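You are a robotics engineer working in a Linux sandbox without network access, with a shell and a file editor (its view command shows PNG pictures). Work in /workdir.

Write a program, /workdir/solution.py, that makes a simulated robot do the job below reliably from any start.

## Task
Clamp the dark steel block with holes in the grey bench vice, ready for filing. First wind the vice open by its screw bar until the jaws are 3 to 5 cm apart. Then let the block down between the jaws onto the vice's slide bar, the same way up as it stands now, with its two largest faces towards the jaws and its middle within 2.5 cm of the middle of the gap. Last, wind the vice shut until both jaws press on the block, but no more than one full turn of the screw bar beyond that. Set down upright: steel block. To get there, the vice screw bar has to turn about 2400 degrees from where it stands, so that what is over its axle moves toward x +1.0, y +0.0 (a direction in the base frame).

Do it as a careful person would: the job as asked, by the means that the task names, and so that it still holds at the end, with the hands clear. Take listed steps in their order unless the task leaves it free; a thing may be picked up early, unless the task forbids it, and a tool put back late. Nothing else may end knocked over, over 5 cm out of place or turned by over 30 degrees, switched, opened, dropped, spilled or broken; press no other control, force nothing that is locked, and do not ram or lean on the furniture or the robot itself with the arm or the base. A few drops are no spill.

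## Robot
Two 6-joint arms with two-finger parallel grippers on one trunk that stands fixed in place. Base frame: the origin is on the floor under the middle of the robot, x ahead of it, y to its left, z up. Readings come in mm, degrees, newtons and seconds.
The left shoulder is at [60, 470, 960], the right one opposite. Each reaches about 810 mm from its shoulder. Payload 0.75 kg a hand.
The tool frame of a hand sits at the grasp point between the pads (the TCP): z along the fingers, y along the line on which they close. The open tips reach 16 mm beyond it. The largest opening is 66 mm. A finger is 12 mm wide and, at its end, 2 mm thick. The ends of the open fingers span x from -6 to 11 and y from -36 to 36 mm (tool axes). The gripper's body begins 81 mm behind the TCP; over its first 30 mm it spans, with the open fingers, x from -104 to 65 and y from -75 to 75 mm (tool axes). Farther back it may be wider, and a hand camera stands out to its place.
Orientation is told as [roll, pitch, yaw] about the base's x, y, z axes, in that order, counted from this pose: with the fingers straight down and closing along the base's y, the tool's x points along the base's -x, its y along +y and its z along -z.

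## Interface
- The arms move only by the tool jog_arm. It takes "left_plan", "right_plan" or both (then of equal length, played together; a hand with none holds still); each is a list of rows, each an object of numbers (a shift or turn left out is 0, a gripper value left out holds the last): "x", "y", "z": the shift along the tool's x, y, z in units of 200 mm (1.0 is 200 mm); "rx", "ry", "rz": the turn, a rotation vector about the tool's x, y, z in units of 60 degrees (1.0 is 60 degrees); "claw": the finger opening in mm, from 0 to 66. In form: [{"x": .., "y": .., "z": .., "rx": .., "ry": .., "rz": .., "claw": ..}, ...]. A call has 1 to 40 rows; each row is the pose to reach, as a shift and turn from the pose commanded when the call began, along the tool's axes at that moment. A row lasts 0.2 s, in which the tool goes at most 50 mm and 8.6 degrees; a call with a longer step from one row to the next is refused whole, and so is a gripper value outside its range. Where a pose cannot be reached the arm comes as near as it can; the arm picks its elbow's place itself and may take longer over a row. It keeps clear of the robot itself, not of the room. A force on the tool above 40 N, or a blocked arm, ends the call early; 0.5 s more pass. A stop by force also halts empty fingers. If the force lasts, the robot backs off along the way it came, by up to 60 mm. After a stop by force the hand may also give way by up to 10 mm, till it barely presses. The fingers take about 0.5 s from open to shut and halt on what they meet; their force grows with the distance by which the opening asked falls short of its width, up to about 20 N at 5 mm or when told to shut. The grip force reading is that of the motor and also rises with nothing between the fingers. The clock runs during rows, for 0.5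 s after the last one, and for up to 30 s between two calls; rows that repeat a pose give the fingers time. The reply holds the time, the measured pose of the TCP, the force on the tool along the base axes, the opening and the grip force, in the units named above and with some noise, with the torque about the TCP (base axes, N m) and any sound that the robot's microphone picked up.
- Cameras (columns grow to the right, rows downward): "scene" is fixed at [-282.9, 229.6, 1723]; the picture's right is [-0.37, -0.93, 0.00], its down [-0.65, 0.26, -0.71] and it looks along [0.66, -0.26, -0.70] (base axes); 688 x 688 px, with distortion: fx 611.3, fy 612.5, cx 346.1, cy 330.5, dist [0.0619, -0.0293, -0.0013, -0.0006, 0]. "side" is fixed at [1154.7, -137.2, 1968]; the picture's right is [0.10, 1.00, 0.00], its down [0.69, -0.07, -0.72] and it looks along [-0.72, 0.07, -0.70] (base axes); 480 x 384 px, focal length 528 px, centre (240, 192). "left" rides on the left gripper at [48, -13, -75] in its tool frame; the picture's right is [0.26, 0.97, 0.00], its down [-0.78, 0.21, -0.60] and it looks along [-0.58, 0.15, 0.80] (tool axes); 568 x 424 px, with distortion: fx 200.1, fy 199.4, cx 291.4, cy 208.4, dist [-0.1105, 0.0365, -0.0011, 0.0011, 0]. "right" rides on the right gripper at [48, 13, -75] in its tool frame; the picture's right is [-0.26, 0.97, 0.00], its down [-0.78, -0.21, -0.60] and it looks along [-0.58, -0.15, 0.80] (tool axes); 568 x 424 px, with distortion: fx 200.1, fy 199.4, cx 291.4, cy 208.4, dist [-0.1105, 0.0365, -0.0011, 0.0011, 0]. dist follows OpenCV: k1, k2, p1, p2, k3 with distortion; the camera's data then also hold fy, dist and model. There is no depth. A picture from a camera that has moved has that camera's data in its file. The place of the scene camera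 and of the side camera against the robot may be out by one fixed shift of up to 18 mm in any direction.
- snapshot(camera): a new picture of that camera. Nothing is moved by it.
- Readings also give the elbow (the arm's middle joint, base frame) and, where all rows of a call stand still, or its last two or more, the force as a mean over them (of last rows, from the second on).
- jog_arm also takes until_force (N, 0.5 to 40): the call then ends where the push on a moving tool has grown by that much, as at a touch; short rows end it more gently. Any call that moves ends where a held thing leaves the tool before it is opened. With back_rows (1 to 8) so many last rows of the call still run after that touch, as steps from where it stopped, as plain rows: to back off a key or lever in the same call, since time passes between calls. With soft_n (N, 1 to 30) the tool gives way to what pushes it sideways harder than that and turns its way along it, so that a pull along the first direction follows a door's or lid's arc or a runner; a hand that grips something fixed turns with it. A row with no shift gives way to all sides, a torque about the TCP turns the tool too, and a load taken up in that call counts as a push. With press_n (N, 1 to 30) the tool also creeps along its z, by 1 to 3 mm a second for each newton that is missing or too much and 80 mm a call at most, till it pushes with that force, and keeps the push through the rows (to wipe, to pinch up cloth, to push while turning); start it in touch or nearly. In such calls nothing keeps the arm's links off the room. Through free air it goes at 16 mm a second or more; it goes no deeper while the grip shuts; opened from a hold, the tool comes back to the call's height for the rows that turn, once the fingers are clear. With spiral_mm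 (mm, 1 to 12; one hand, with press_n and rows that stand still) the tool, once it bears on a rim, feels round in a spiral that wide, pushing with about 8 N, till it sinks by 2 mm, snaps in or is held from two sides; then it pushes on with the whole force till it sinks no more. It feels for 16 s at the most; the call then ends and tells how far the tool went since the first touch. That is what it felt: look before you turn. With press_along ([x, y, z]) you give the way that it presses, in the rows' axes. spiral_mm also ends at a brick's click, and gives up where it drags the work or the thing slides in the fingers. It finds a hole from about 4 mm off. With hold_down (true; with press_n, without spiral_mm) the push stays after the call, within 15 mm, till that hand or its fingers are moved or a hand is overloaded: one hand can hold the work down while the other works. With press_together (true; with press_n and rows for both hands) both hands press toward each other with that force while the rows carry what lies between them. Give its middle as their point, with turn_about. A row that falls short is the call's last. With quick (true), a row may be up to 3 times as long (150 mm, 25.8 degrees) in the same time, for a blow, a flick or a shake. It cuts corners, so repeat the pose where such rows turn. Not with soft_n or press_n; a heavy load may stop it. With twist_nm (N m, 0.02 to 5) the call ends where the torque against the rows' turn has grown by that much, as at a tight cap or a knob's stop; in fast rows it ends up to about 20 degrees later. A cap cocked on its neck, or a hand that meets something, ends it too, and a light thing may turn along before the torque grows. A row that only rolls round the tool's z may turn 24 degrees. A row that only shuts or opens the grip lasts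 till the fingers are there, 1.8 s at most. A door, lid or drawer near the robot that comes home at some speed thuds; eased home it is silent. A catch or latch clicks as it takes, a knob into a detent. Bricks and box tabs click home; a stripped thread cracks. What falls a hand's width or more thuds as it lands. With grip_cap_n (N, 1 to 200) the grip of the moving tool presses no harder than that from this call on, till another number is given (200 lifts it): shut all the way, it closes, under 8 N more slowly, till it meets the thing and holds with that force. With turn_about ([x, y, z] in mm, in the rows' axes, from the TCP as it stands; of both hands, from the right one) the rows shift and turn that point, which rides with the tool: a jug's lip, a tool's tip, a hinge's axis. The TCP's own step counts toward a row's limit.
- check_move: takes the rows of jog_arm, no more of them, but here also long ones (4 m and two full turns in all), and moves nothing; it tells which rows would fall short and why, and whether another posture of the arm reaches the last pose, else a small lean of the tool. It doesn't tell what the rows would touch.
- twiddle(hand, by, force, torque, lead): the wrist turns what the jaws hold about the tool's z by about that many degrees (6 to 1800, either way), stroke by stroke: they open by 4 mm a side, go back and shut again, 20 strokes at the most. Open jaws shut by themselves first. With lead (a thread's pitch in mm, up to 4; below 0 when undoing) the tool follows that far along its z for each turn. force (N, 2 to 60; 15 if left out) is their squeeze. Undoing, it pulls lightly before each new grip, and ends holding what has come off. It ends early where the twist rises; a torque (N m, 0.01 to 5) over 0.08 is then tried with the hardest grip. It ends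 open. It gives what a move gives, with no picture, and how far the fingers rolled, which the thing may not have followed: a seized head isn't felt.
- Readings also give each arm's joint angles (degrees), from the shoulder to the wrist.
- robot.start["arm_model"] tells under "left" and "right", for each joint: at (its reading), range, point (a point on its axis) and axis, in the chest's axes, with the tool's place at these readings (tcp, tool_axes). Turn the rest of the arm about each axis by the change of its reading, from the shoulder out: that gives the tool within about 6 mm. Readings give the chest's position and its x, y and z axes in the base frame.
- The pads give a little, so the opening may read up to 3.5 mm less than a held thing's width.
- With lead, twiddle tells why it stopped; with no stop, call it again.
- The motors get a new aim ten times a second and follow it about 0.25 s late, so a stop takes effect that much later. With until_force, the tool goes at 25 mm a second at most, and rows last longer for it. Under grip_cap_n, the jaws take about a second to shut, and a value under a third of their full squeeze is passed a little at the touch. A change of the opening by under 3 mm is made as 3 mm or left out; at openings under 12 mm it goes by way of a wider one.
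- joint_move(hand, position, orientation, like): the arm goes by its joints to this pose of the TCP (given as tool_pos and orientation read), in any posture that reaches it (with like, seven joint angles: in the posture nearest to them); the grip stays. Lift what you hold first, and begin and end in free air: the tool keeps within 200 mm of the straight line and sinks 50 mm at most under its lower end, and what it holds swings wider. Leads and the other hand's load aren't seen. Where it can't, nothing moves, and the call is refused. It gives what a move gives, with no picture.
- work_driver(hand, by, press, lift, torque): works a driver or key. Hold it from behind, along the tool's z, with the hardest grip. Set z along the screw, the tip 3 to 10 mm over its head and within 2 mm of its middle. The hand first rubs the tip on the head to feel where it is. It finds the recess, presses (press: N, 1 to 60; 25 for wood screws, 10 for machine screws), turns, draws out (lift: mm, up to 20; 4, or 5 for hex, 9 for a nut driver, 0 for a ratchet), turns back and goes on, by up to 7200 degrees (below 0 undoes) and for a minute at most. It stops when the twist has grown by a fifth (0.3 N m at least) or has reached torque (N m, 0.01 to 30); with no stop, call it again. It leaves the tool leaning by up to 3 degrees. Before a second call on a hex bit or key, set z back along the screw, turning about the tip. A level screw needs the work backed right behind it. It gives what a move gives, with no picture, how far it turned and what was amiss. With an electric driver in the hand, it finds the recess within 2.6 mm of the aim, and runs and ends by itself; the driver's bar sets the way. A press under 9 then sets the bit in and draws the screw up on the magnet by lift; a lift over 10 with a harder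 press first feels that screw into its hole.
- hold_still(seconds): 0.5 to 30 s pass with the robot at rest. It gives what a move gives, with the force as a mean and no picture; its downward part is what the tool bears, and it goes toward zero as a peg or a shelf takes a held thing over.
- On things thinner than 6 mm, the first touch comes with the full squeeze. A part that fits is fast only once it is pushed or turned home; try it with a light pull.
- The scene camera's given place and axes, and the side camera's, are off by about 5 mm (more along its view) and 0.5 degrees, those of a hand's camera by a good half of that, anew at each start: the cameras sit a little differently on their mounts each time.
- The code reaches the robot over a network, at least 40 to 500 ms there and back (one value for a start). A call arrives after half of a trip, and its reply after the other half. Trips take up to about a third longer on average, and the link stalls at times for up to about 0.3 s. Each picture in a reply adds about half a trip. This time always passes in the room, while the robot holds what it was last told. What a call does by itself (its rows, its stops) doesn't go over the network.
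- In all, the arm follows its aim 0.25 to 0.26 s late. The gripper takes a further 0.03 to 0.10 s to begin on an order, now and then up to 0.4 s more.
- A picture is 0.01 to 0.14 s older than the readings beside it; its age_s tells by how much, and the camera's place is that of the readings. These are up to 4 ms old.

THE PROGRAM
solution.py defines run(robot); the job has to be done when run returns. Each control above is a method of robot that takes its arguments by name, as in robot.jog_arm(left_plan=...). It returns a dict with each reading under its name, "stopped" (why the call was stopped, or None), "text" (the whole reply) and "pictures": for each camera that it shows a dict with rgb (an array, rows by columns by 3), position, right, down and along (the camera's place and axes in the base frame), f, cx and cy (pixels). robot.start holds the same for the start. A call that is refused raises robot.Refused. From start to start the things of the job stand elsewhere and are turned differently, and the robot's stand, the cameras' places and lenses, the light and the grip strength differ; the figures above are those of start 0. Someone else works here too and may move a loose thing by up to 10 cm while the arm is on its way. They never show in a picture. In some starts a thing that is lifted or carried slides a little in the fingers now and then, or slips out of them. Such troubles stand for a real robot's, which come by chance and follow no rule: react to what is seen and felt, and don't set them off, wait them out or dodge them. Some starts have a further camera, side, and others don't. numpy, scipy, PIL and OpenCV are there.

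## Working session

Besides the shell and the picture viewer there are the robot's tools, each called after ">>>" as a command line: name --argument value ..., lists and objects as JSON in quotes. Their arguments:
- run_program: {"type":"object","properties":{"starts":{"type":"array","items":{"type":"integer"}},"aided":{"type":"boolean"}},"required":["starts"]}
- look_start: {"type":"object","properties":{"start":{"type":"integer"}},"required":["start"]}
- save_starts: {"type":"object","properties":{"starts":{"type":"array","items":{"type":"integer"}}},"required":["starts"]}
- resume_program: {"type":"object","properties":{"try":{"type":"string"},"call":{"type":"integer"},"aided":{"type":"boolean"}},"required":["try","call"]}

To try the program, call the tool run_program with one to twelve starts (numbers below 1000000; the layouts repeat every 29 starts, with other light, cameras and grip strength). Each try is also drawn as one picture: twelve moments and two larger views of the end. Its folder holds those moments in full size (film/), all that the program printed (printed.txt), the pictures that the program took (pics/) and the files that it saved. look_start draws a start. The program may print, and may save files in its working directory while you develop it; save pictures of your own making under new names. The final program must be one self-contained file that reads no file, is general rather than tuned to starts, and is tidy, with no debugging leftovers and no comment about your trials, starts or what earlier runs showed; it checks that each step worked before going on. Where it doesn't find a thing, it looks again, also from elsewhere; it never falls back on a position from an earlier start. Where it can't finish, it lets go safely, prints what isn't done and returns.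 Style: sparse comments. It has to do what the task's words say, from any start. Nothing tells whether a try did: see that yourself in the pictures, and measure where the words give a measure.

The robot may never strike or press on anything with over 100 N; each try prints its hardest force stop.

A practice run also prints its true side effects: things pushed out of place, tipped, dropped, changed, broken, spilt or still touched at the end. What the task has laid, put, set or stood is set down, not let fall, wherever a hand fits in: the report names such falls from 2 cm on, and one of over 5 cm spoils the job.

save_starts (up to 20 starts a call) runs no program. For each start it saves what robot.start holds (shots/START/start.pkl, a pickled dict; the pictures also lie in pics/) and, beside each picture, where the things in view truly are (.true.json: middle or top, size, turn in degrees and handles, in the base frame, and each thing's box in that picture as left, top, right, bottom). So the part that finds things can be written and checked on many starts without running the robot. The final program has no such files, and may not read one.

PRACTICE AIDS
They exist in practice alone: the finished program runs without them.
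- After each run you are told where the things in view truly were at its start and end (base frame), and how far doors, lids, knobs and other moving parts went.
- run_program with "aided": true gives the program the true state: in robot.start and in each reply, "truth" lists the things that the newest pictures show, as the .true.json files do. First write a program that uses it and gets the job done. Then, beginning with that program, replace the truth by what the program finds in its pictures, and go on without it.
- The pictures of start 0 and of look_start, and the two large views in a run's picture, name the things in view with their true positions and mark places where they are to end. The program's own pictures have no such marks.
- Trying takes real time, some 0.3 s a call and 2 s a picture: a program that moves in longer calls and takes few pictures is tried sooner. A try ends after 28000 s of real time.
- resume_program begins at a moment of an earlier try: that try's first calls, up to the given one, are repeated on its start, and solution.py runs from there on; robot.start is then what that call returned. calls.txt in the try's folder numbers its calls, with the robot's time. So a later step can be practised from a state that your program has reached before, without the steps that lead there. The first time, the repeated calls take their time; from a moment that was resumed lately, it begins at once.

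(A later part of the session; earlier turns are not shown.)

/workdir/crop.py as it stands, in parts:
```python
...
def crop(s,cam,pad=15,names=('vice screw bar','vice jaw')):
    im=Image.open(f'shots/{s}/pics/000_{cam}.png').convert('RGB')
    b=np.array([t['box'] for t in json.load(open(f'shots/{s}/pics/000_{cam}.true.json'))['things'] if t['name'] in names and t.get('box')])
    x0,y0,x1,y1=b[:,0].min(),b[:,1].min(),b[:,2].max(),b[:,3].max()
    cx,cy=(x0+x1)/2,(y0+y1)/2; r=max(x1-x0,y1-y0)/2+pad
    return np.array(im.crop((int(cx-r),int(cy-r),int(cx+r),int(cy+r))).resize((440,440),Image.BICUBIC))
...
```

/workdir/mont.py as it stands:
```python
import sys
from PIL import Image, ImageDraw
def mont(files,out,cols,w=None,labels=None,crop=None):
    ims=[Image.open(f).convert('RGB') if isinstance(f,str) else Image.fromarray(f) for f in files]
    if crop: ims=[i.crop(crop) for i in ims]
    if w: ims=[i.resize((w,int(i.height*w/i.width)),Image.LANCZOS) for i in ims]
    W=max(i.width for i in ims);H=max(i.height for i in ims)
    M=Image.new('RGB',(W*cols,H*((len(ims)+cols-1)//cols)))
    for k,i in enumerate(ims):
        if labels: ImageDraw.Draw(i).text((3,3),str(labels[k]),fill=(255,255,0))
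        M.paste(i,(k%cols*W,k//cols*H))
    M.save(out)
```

View /workdir/v/a.png

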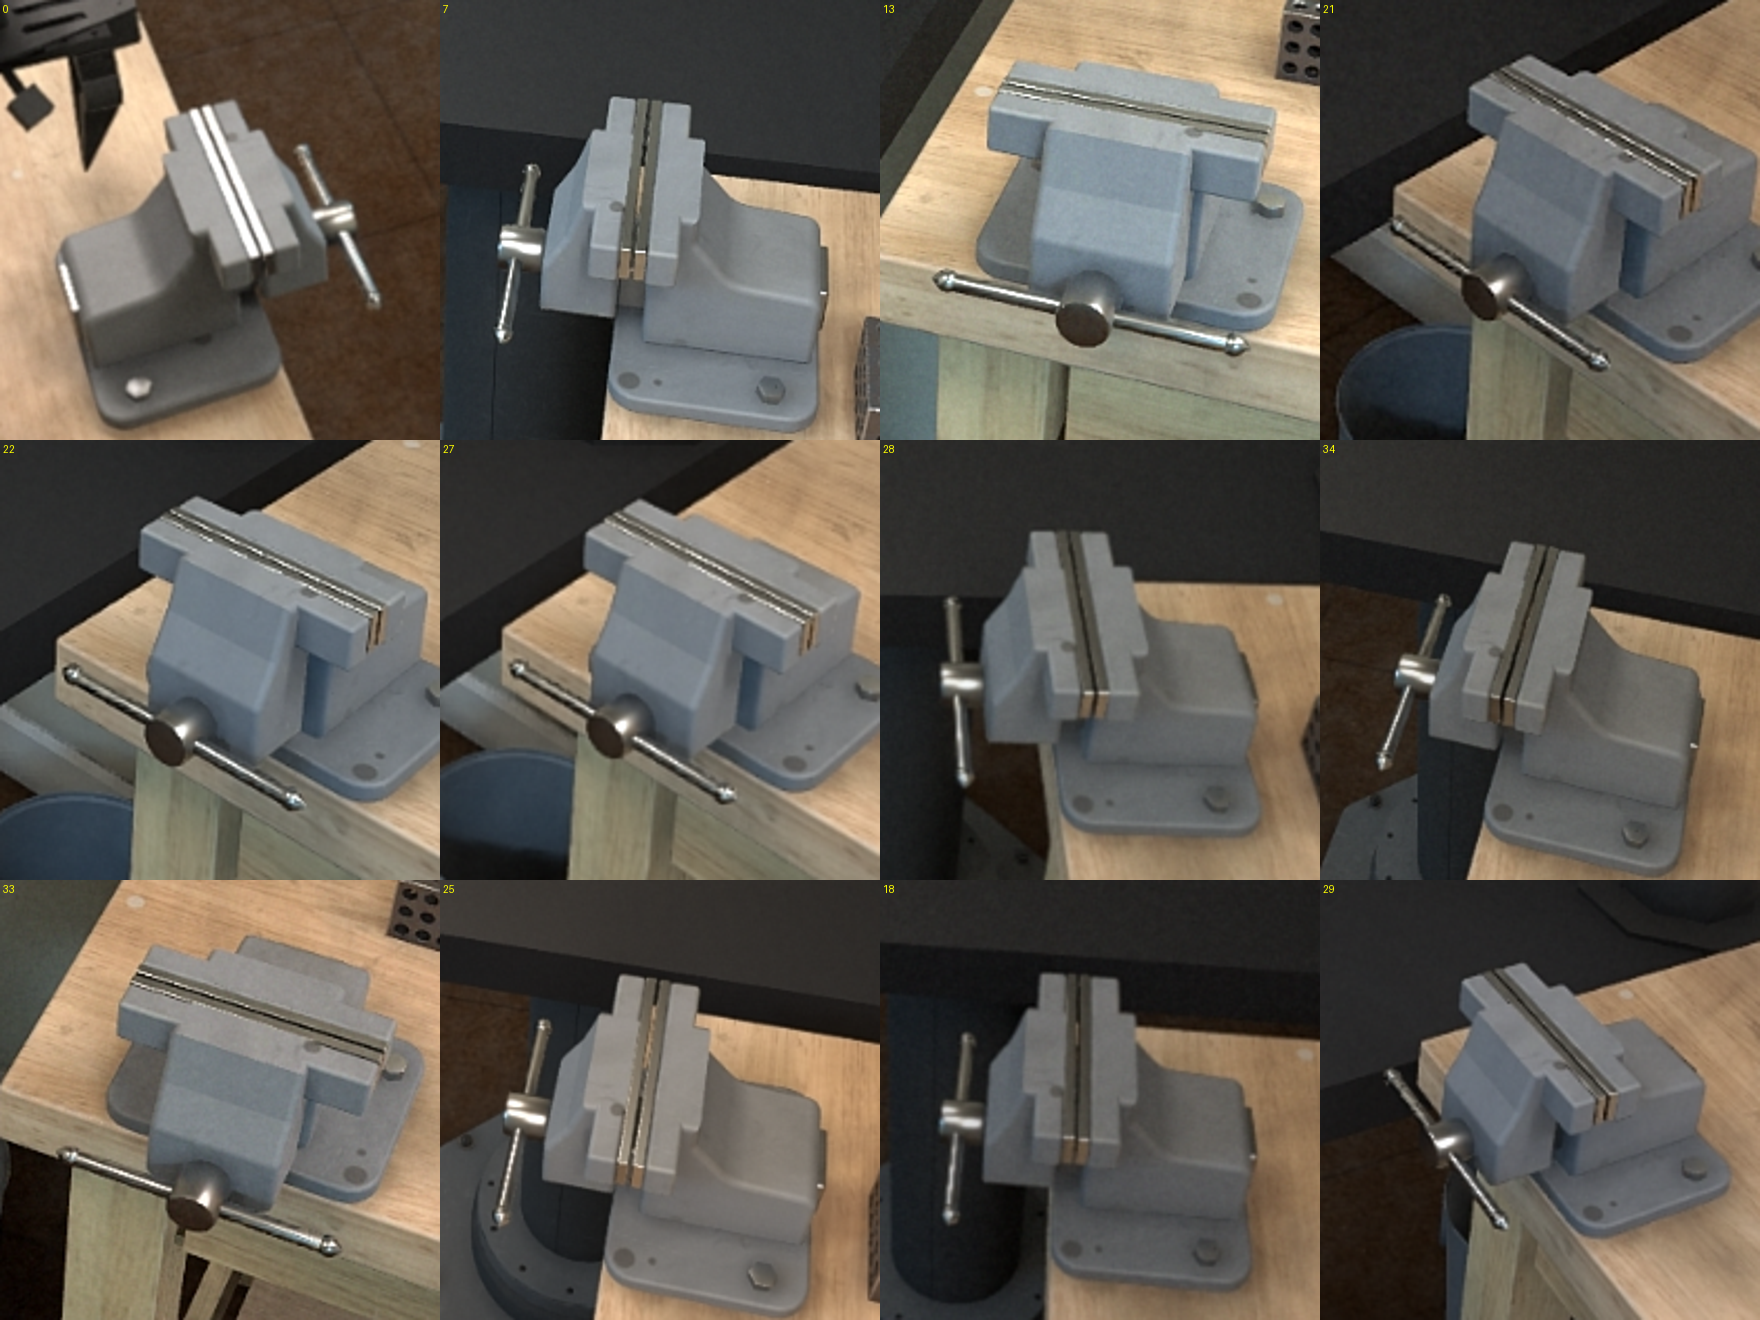

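```bash
cd /workdir; cat > base.py <<'E'
import numpy as np, pickle, time
from scipy.spatial.transform import Rotation as Rot
R0=np.diag([-1.,1,-1])
def pose(r,h):
    return np.array(r[h+'_tool_pos'],float), Rot.from_euler('xyz',r[h+'_orientation'],degrees=True).as_matrix()@R0
def rpy(R): return Rot.from_matrix(R@R0).as_euler('xyz',degrees=True)
def frame(z,x):
    z=np.array(z,float);z/=np.linalg.norm(z);x=np.array(x,float);x-=z*(x@z);x/=np.linalg.norm(x)
    return np.column_stack([x,np.cross(z,x),z])
def row(d,w,claw=None):
    r=dict(x=d[0]/200,y=d[1]/200,z=d[2]/200,rx=np.degrees(w[0])/60,ry=np.degrees(w[1])/60,rz=np.degrees(w[2])/60)
    r={k:float(v) for k,v in r.items()}
    if claw is not None: r['claw']=float(claw)
    return r
class Bot:
    def __init__(s,robot):
        s.r=robot; s.last=robot.start; s.cmd={h:pose(robot.start,h) for h in('left','right')}; s.log=[]
    def note(s,tag,r,h=None):
        s.last=r
        s.log.append((tag,r))
        if h:
            print(tag,'t',r['time_s'],r[h+'_tool_pos'],r[h+'_orientation'],'F',r[h+'_force'],'T',r[h+'_torque'],'o',r[h+'_opening'],r[h+'_grasp_force'],'q',r[h+'_joint angles'],r['stopped'],list(r.get('pictures',{})))
    def path(s,h,poses,claw=None,tag='',**k):
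        p0,R=s.cmd[h]
        rows=[row(R.T@(p-p0),Rot.from_matrix(R.T@Q).as_rotvec(),claw) for p,Q in poses]
        r=s.r.jog_arm(**{h+'_plan':rows},**k)
        s.cmd[h]=poses[-1] if not r['stopped'] else pose(r,h)
        s.note(tag,r,h); return r
    def go(s,h,p,Q=None,claw=None,step=30,tag='go',**k):
        p0,R=s.cmd[h]; p=np.array(p,float); Q=R if Q is None else Q
        w=Rot.from_matrix(R.T@Q).as_rotvec()
        n=int(max(1,np.ceil(np.linalg.norm(p-p0)/step),np.ceil(np.degrees(np.linalg.norm(w))/7)))
        P=[(p0+(p-p0)*i/n,R@Rot.from_rotvec(w*i/n).as_matrix()) for i in range(1,n+1)]
        for i in range(0,n,40): r=s.path(h,P[i:i+40],claw,tag,**k)
        return r
    def jm(s,h,p,Q,like=None):
        k={} if like is None else dict(like=list(map(float,like)))
        r=s.r.joint_move(hand=h,position=[float(v) for v in p],orientation=[float(v) for v in rpy(Q)],**k)
        s.cmd[h]=(np.array(p,float),Q); s.note('jm',r,h); return r
    def snap(s,c):
        r=s.r.snapshot(camera=c); s.log.append(('snap',r)); return r
    def save(s): pickle.dump(s.log,open('log.pkl','wb'))
def truth(r,name):
    t=r['truth']
    if isinstance(t,dict): t=t.get('things',t)
    for x in t:
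        if x['name']==name: return x
E
cat > kin.py <<'E'
import pickle,numpy as np
from scipy.spatial.transform import Rotation as Rot
from scipy.optimize import least_squares
from base import *
M=pickle.load(open('shots/0/start.pkl','rb'))['arm_model']
def fk(h,q):
    m=M[h]; R=np.eye(3); t=np.zeros(3)
    for a,p,q0,qi in zip(m['axis'],m['point'],m['at'],q):
        a=np.array(a);p=np.array(p)
        if not a.any(): continue
        Q=Rot.from_rotvec(a/np.linalg.norm(a)*np.radians(qi-q0)).as_matrix()
        t=t+R@(p-Q@p); R=R@Q
    return R@np.array(m['tcp'])+t+[0,0,960], R@np.array(m['tool_axes']).T
def ik(h,p,Q,q0):
    def f(q):
        a,R=fk(h,q); return np.r_[a-p,200*Rot.from_matrix(R.T@Q).as_rotvec(),q[2]]
    s=least_squares(f,q0); return s.x.round(0),round(s.cost,2)
if __name__=='__main__':
    for x in (350,450):
      for y in (-160,-70,73):
        for xx,n in (([0,0,1],'camtop'),([0,0,-1],'cambot'),([-1,0,0],'cam-x'),([1,0,0],'cam+x')):
            print(x,y,n,ik('right',np.array([x,y,926]),frame([0,1,0],xx),[40,30,0,90,60,-60,0]),ik('right',np.array([x,y,926]),frame([0,1,0],xx),[40,30,0,90,-60,60,0]))
E
python3 kin.py
```

```text
350 -160 camtop (array([ 21.,  27.,   0., 129., 109.,  82.,  22.]), np.float64(0.0)) (array([  21.,   27.,   -0.,  129., -251.,   82.,   22.]), np.float64(0.0))
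350 -160 cambot (array([ 21.,  27.,  -0., 129., -71., -82.,  22.]), np.float64(0.0)) (array([ 21.,  27.,  -0., 129., -71., -82.,  22.]), np.float64(0.0))
350 -160 cam-x (array([ 21.,  27.,  -0., 129., -71., -82., 112.]), np.float64(0.0)) (array([ 21.,  27.,  -0., 129., 109.,  82., -68.]), np.float64(0.0))
350 -160 cam+x (array([ 21.,  27.,  -0., 129., -71., -82., -68.]), np.float64(0.0)) (array([ 21.,  27.,   0., 129., -71., -82., -68.]), np.float64(0.0))
350 -70 camtop (array([ 35.,  31.,  -0., 120., 121.,  74.,  25.]), np.float64(0.0)) (array([  35.,   31.,   -0.,  120., -239.,   74.,   25.]), np.float64(0.0))
350 -70 cambot (array([ 35.,  31.,   0., 120., -59., -74.,  25.]), np.float64(0.0)) (array([ 35.,  31.,   0., 120., -59., -74.,  25.]), np.float64(0.0))
350 -70 cam-x (array([ 35.,  31.,   0., 120., -59., -74., 115.]), np.float64(0.0)) (array([ 35.,  31.,   0., 120., 121.,  74., -65.]), np.float64(0.0))
350 -70 cam+x (array([ 35.,  31.,   0., 120., -59., -74., -65.]), np.float64(0.0)) (array([ 35.,  31.,   0., 120., -59., -74., -65.]), np.float64(0.0))
350 73 camtop (array([ 50.,  42.,   0.,  95., 131.,  59.,  31.]), np.float64(0.0)) (array([  50.,   42.,   -0.,   95., -229.,   59.,   31.]), np.float64(0.0))
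350 73 cambot (array([ 50.,  42.,  -0.,  95., -49., -58.,  31.]), np.float64(0.0)) (array([ 50.,  42.,  -0.,  95., -49., -58.,  31.]), np.float64(0.0))
350 73 cam-x (array([ 50.,  42.,   0.,  95., -49., -58., 121.]), np.float64(0.0)) (array([ 50.,  42.,  -0.,  95., 131.,  58., -59.]), np.float64(0.0))
350 73 cam+x (array([ 50.,  42.,  -0.,  95., -49., -58., -59.]), np.float64(0.0)) (array([ 50.,  42.,  -0.,  95., -49., -58., -59.]), np.float64(0.0))
450 -160 camtop (array([ 16.,  36.,  -0., 107., 103.,  81.,  36.]), np.float64(0.0)) (array([  16.,   36.,   -0.,  107., -257.,   81.,   36.]), np.float64(0.0))
450 -160 cambot (array([ 16.,  36.,   0., 107., -77., -81.,  36.]), np.float64(0.0)) (array([ 16.,  36.,  -0., 107., -77., -81.,  36.]), np.float64(0.0))
450 -160 cam-x (array([ 16.,  36.,  -0., 107., -77., -81., 126.]), np.float64(0.0)) (array([ 16.,  36.,   0., 107., 103.,  81., -54.]), np.float64(0.0))
450 -160 cam+x (array([ 16.,  36.,   0., 107., -77., -81., -54.]), np.float64(0.0)) (array([ 16.,  36.,   0., 107., -77., -81., -54.]), np.float64(0.0))
450 -70 camtop (array([ 27.,  40.,   0.,  98., 111.,  72.,  38.]), np.float64(0.0)) (array([  27.,   40.,   -0.,   98., -249.,   72.,   38.]), np.float64(0.0))
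450 -70 cambot (array([ 27.,  40.,   0.,  98., -69., -72.,  38.]), np.float64(0.0)) (array([ 27.,  40.,   0.,  98., -69., -72.,  38.]), np.float64(0.0))
450 -70 cam-x (array([ 27.,  40.,  -0.,  98., -69., -72., 128.]), np.float64(0.0)) (array([ 27.,  40.,   0.,  98., 111.,  72., -52.]), np.float64(0.0))
450 -70 cam+x (array([ 27.,  40.,   0.,  98., -69., -72., -52.]), np.float64(0.0)) (array([ 27.,  40.,  -0.,  98., -69., -72., -52.]), np.float64(0.0))
450 73 camtop (array([ 41.,  52.,  -0.,  73., 117.,  57.,  47.]), np.float64(0.0)) (array([  41.,   52.,    0.,   73., -243.,   57.,   47.]), np.float64(0.0))
450 73 cambot (array([ 41.,  52.,   0.,  73., -63., -57.,  47.]), np.float64(0.0)) (array([ 41.,  52.,  -0.,  73., -63., -57.,  47.]), np.float64(0.0))
450 73 cam-x (array([ 41.,  52.,  -0.,  73., -63., -57., 137.]), np.float64(0.0)) (array([ 41.,  52.,  -0.,  73., 117.,  57., -43.]), np.float64(0.0))
450 73 cam+x (array([ 41.,  52.,   0.,  73., -63., -57., -43.]), np.float64(0.0)) (array([ 41.,  52.,  -0.,  73., -63., -57., -43.]), np.float64(0.0))
```

```bash
cd /workdir; cat > ex1.py <<'E'
def run(robot):
    b=Bot(robot)
    print(robot.start['truth'])
    hub=np.array(truth(robot.start,'vice screw bar')['centre'])
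    Q=frame([0,1,0],[0,0,1])
    b.jm('right',hub+[0,-200,80],Q,like=[35,31,0,120,121,74,25])
    b.snap('right')
    r=b.go('right',hub+[0,-120,40]); print(r['text']); b.snap('right')
    b.go('right',hub+[0,-100,0],claw=0); b.snap('right')
    b.go('right',hub+[0,-50,0]); b.snap('right'); b.snap('scene'); b.snap('side')
    b.go('right',hub+[60,-60,60]); b.snap('right')
    b.go('right',hub+[-60,-60,60]); b.snap('right')
    b.go('right',hub+[0,-60,120]); b.snap('right')
    b.go('right',hub+[0,-150,60])
    b.go('left',hub+[-40,80,170],R0); b.snap('left')
    b.go('left',hub+[-100,80,130],R0); b.snap('left')
    b.go('left',hub+[20,80,130],R0); b.snap('left')
    b.go('left',hub+[-40,200,130],R0); b.snap('left')
    blk=np.array(truth(robot.start,'steel setup block')['centre'])
    b.go('left',blk+[-30,0,150],R0); b.snap('left')
    b.go('left',blk+[0,0,80],R0); b.snap('left'); b.snap('scene'); b.snap('side')
    b.save()
E
cat base.py ex1.py > solution.py
```

```text
(no output)
```

>>> run_program --starts '[0]' --aided true

```text
start 0: the program ran to its end; ended at 31 s after 31 calls; force stops 0; side effects: none; picture: runs/003_start0/film.png
truly, at the start (base frame, mm): vice screw bar middle [350.0, 23.0, 926.0], turned to -0.0 degrees (shut 0.0, open 200.0); steel setup block middle [397.0, 337.0, 905.0], turned 0.0 degrees; vice jaw middle [350.0, 98.0, 950.0], slid to -0.0 (shut 0.0, open 80.0)
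truly, at the end (base frame, mm): vice screw bar middle [350.0, 23.0, 926.0], turned to -0.0 degrees (shut 0.0, open 200.0); steel setup block middle [397.0, 337.0, 905.0], turned 0.0 degrees; vice jaw middle [350.0, 98.0, 950.0], slid to -0.0 (shut 0.0, open 80.0); scrap tin middle [530.0, 548.0, 910.0], turned -90.0 degrees; left machine bench drawer middle [728.0, 335.0, 740.0], slid to 0.0 (shut 0.0, open 425.0); drill chuck middle [770.0, 398.0, 1227.0], turned to 0.0 degrees (shut 0.0, open 360.0)
truly, parts that move: vice screw bar turns from 0 (shut) to 200 (open) degrees: -0 at the start, -0 to -0 on the way, -0 at the end; vice jaw slides from 0 (shut) to 80 (open) mm: -0 at the start, -0 to -0 on the way, -0 at the end; drill chuck turns from 0 (shut) to 360 (open) degrees: 0 at the start, 0 to 0 on the way, 0 at the end; left machine bench drawer slides from 0 (shut) to 425 (open) mm: 0 at the start, 0 to 0 on the way, 0 at the end
rque: [0.16, 0.2, 0.02]
left_opening: 66.0
left_grasp_force: 0.0
left_joint angles: [48.8, -4.7, 0.0, 75.9, 0.0, 109.4, 48.7]
left_elbow: [83.0, 444.1, 1264.0]
right_tool_pos: [348.3, -100.3, 960.6]
right_orientation: [-52.6, 89.2, -142.3]
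right_force: [-10.5, -6.6, 5.1]
right_torque: [0.23, 0.0, 0.29]
right_opening: 66.0
right_grasp_force: 0.1
right_joint angles: [30.5, 22.9, 0.0, 124.0, 115.7, 73.7, 30.1]
right_elbow: [207.9, -383.1, 1213.0]
right joints allow a turn about the tool's z of: [140.0, -200.0]
chest position: [-0.0, 0.1, 960.1]
chest axes: [[1.0, 0.0, 0.0], [0.0, 1.0, 0.0], [0.0, 0.0, 1.0]]
go t 6.6 [348.7, -79.8, 919.7] [-37.5, 88.7, -127.5] F [-8.4, -6.4, 8.3] T [-0.37, 0.01, -0.02] o 0.0 15.4 q [33.5, 30.7, 0.0, 121.1, 119.8, 74.0, 24.9] None []
go t 8.3 [346.2, -29.8, 919.4] [-35.0, 89.2, -124.9] F [-8.6, -8.6, 5.6] T [0.23, -0.04, 0.23] o 0.0 15.5 q [39.9, 33.7, 0.0, 114.4, 124.9, 69.7, 26.1] None []
go t 11.2 [406.0, -37.9, 957.6] [-56.1, 86.7, -146.0] F [0.2, -1.1, -9.6] T [0.32, 0.03, 0.15] o 0.0 16.0 q [33.8, 32.4, 0.0, 104.1, 114.6, 66.2, 41.4] None []
go t 13.2 [290.3, -36.9, 967.9] [-42.6, 87.7, -132.4] F [9.9, 8.5, -10.5] T [0.24, -0.03, 0.23] o 0.0 15.5 q [45.3, 20.1, 0.0, 125.5, 128.8, 65.0, 27.6] None []
go t 15.0 [349.4, -36.3, 1021.8] [-51.8, 86.9, -141.6] F [0.1, -1.0, -10.4] T [0.32, 0.04, 0.13] o 0.0 15.8 q [38.9, 17.8, 0.0, 113.8, 116.6, 60.7, 44.4] None []
go t 17.1 [351.9, -126.6, 982.4] [-47.0, 89.1, -137.1] F [4.6, 3.4, 2.2] T [-0.2, 0.09, -0.29] o 0.0 15.7 q [26.2, 17.9, 0.0, 126.1, 111.4, 74.5, 33.7] None []
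go t 19.1 [309.4, 107.9, 1097.7] [0.6, 0.3, -0.1] F [-10.6, 14.9, -9.4] T [0.34, 0.38, -0.05] o 66.0 0.2 q [55.4, 18.3, 0.0, 57.9, 0.0, 104.4, 55.3] None []
go t 21.0 [251.7, 101.3, 1046.5] [1.6, 0.7, -0.1] F [9.5, -17.6, 6.3] T [0.29, 0.25, -0.03] o 66.0 0.0 q [62.6, 12.3, 0.0, 76.6, -0.1, 92.9, 62.4] None []
go t 23.2 [368.4, 101.9, 1058.3] [0.2, 0.0, 0.0] F [-8.0, 10.5, -5.6] T [-0.03, -0.01, 0.03] o 66.0 0.1 q [50.1, 26.2, 0.0, 53.3, -0.1, 100.8, 50.0] None []
go t 25.6 [312.1, 220.1, 1050.9] [0.8, 0.6, 0.0] F [10.3, -11.7, 7.0] T [0.36, 0.3, 0.04] o 66.0 0.1 q [44.8, -0.1, 0.0, 92.0, -0.1, 89.2, 44.7] None []
go t 27.9 [368.4, 336.2, 1049.4] [0.3, 1.0, 0.0] F [14.9, -6.6, 6.1] T [0.3, 0.37, 0.0] o 66.0 0.0 q [23.4, -3.7, 0.0, 96.3, 0.1, 88.4, 23.3] None []
go t 29.8 [396.8, 337.2, 991.5] [-0.4, -0.5, 0.0] F [1.5, -1.9, 6.6] T [0.27, 0.38, 0.02] o 66.0 0.1 q [21.4, 1.5, 0.0, 101.4, 0.2, 76.5, 21.3] None []
```

```bash
cd /workdir; ls runs/003_start0 runs/003_start0/pics; cat runs/003_start0/calls.txt | cut -c1-200 | head -40; head -c 1500 runs/003_start0/printed.txt; python3 -c "
from mont import *
import glob
f=sorted(glob.glob('runs/003_start0/pics/*right.png'));print(f)
mont(f[:9],'v/a.png',3,None,[x[-13:] for x in f])
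f=sorted(glob.glob('runs/003_start0/pics/*left.png'));print(f)
mont(f[:9],'v/b.png',3,None,[x[-13:] for x in f])
"
```

```text
runs/003_start0:
calls.txt
film
film.png
log.pkl
pics
printed.txt
solution.py

runs/003_start0/pics:
000_left.json
000_left.png
000_right.json
000_right.png
000_scene.json
000_scene.png
000_side.json
000_side.png
002_right.json
002_right.png
004_right.json
004_right.png
007_right.json
007_right.png
009_right.json
009_right.png
010_scene.json
010_scene.png
011_side.json
011_side.png
013_right.json
013_right.png
015_right.json
015_right.png
018_right.json
018_right.png
021_left.json
021_left.png
024_left.json
024_left.png
026_left.json
026_left.png
028_left.json
028_left.png
031_left.json
031_left.png
033_left.json
033_left.png
034_scene.json
034_scene.png
035_side.json
035_side.png
1 3.0 s joint_move
2 3.3 s snapshot
3 4.9 s jog_arm
4 5.2 s snapshot
5 6.6 s jog_arm
6 6.9 s snapshot
7 8.3 s jog_arm
8 8.6 s snapshot
9 9.0 s snapshot
10 9.5 s snapshot
11 11.2 s jog_arm
12 11.4 s snapshot
13 13.2 s jog_arm
14 13.5 s snapshot
15 15.0 s jog_arm
16 15.4 s snapshot
17 17.1 s jog_arm
18 19.1 s jog_arm
19 19.4 s snapshot
20 21.0 s jog_arm
21 21.3 s snapshot
22 23.2 s jog_arm
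23 23.6 s snapshot
24 25.6 s jog_arm
25 26.0 s snapshot
26 27.9 s jog_arm
27 28.2 s snapshot
28 29.8 s jog_arm
29 30.1 s snapshot
30 30.5 s snapshot
31 31.0 s snapshot
[{'name': 'vice screw bar', 'centre': [350.0, 23.0, 926.0], 'handles': [[350.0, 21.0, 926.0]], 'moves': 'turns', 'axis': [0.0, 1.0, 0.0], 'pivot': [350.0, 39.0, 926.0], 'now': -0.0, 'shut_open': [0.0, 200.0]}, {'name': 'steel setup block', 'centre': [397.0, 337.0, 905.0], 'size': [76.0, 25.0, 51.0], 'yaw': 0.0, 'tilt': 0, 'foot_top_z': [880.0, 931.0]}, {'name': 'vice jaw', 'centre': [350.0, 98.0, 950.0], 'moves': 'slides', 'axis': [0.0, -1.0, 0.0], 'now': -0.0, 'shut_open': [0.0, 80.0]}]
solution.py:53: UserWarning: Gimbal lock detected. Setting third angle to zero since it is not possible to uniquely determine all angles.
  b.jm('right',hub+[0,-200,80],Q,like=[35,31,0,120,121,74,25])
jm t 3.0 [350.3, -177.6, 1005.8] [67.7, 89.6, -21.9] F [1.8, -0.5, 5.5] T [0.18, -0.08, 0.31] o 66.0 0.1 q [17.7, 11.8, 0.0, 129.8, 103.7, 79.3, 36.7] None []
go t 4.9 [348.3, -100.3, 960.6] [-52.6, 89.2, -142.3] F [-10.5, -6.6, 5.1] T [0.23, 0.0, 0.29] o 66.0 0.1 q [30.5, 22.9, 0.0, 124.0, 115.7, 73.7, 30.1] None []
time_s: 4.9
left_tool_pos: [268.5, 231.6, 1161.3]
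left_orientation: [0.4, 0.3, 0.0]
left_force: [0.8, -2.3, 2.9]
left_torque: [0.16, 0.2, 0.02]
left_opening: 66.0
left_grasp_force: 0.0
left_joint angles: [48.8, -4.7, 0.0, 75.9, 0.0, 109.4, 48.7]
left_elbow: [83.0, 444.1, 1264.0]
right_tool_pos: [348.3, -100.3, 960.6]
right_orientation: [-52.6, 89.2, -142.3]
right_force: [-10.5, -6.6, 5.1]
right_torque: [0.23, 0.0, 0.29]
right_opening: 66.0
right_grasp_force: 0.1
right_joint angles: ['runs/003_start0/pics/000_right.png', 'runs/003_start0/pics/002_right.png', 'runs/003_start0/pics/004_right.png', 'runs/003_start0/pics/007_right.png', 'runs/003_start0/pics/009_right.png', 'runs/003_start0/pics/013_right.png', 'runs/003_start0/pics/015_right.png', 'runs/003_start0/pics/018_right.png']
['runs/003_start0/pics/000_left.png', 'runs/003_start0/pics/021_left.png', 'runs/003_start0/pics/024_left.png', 'runs/003_start0/pics/026_left.png', 'runs/003_start0/pics/028_left.png', 'runs/003_start0/pics/031_left.png', 'runs/003_start0/pics/033_left.png']
```

View /workdir/v/a.png

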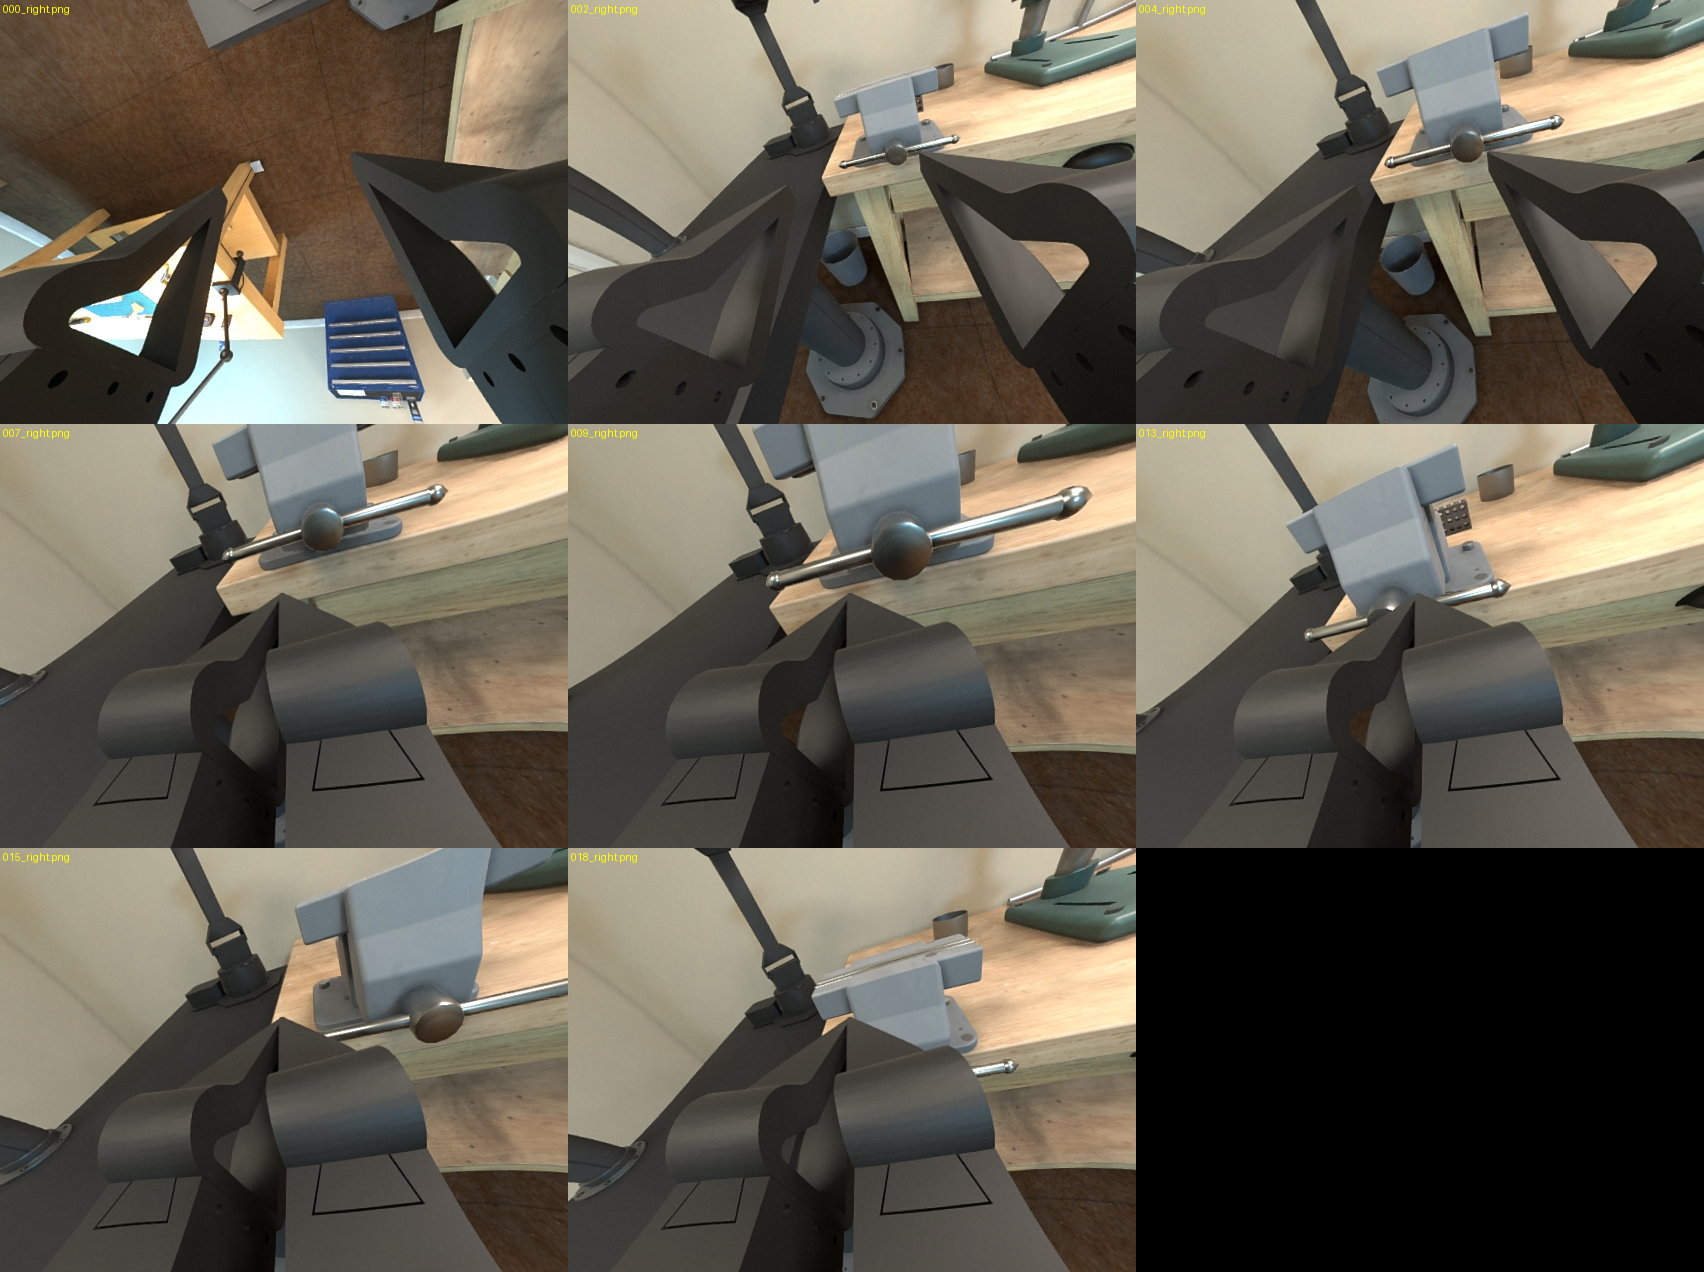

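View /workdir/v/b.png

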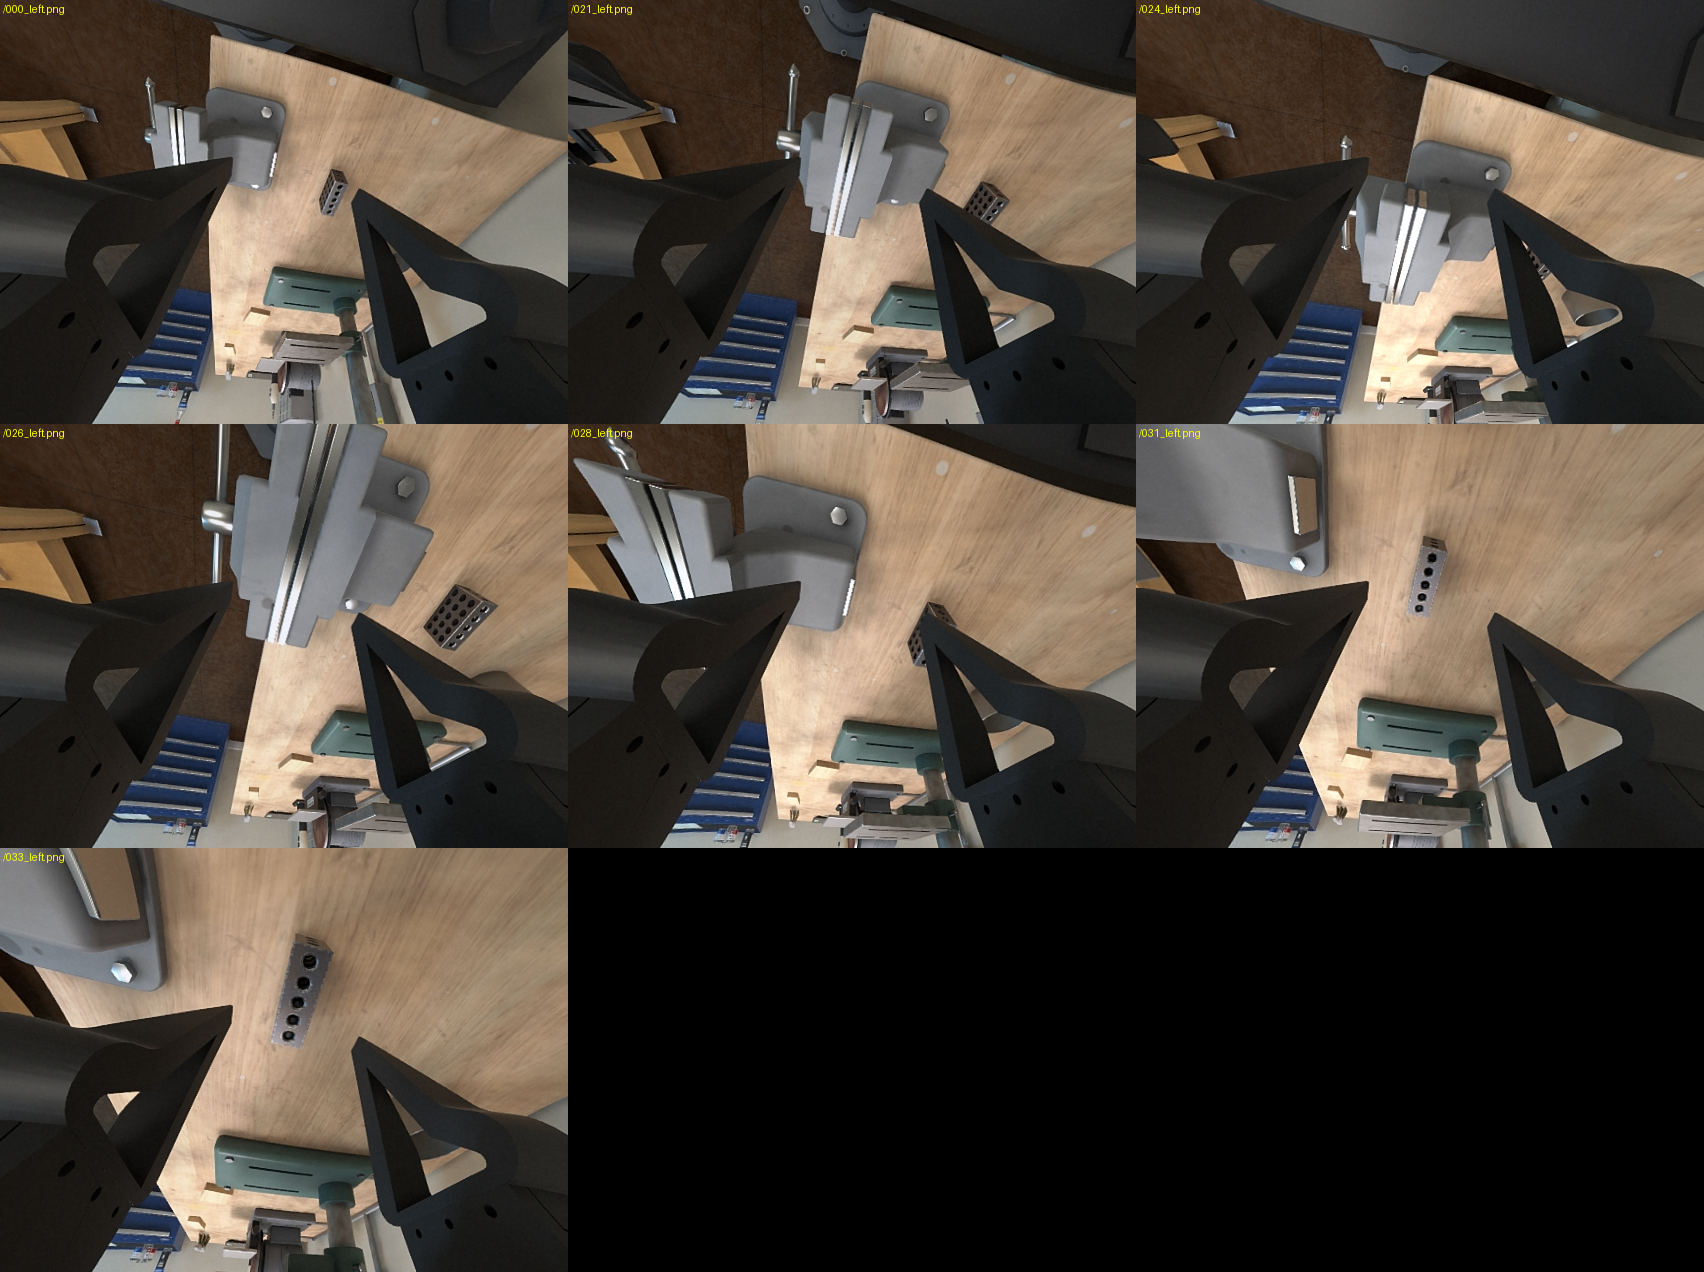

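```bash
cd /workdir; cat > zoom.py <<'E'
from PIL import Image, ImageDraw
import numpy as np
from mont import mont
def zoom(f,box,k,grid=20):
    im=Image.open(f).convert('RGB') if isinstance(f,str) else Image.fromarray(f)
    im=im.crop(box).resize(((box[2]-box[0])*k,(box[3]-box[1])*k),Image.BICUBIC)
    d=ImageDraw.Draw(im)
    if grid:
      for x in range(-(-box[0]//grid)*grid,box[2],grid):
        d.text(((x-box[0]+.5)*k,0),str(x),fill=(255,255,0))
        for y in range(-(-box[1]//grid)*grid,box[3],grid):
            u,v=(x-box[0]+.5)*k,(y-box[1]+.5)*k
            d.line([u-2,v,u+2,v],fill=(255,0,0));d.line([u,v-2,u,v+2],fill=(255,0,0))
      for y in range(-(-box[1]//grid)*grid,box[3],grid): d.text((0,(y-box[1]+.5)*k),str(y),fill=(255,255,0))
    return np.array(im)
E
python3 -c "
from zoom import *
P='runs/003_start0/pics/'
mont([zoom(P+'021_left.png',(190,50,400,260),4),zoom(P+'013_right.png',(140,10,400,230),4),zoom(P+'018_right.png',(230,60,460,240),4),zoom(P+'026_left.png',(190,0,450,235),4)],'v/a.png',2)
"
```

```text
(no output)
```

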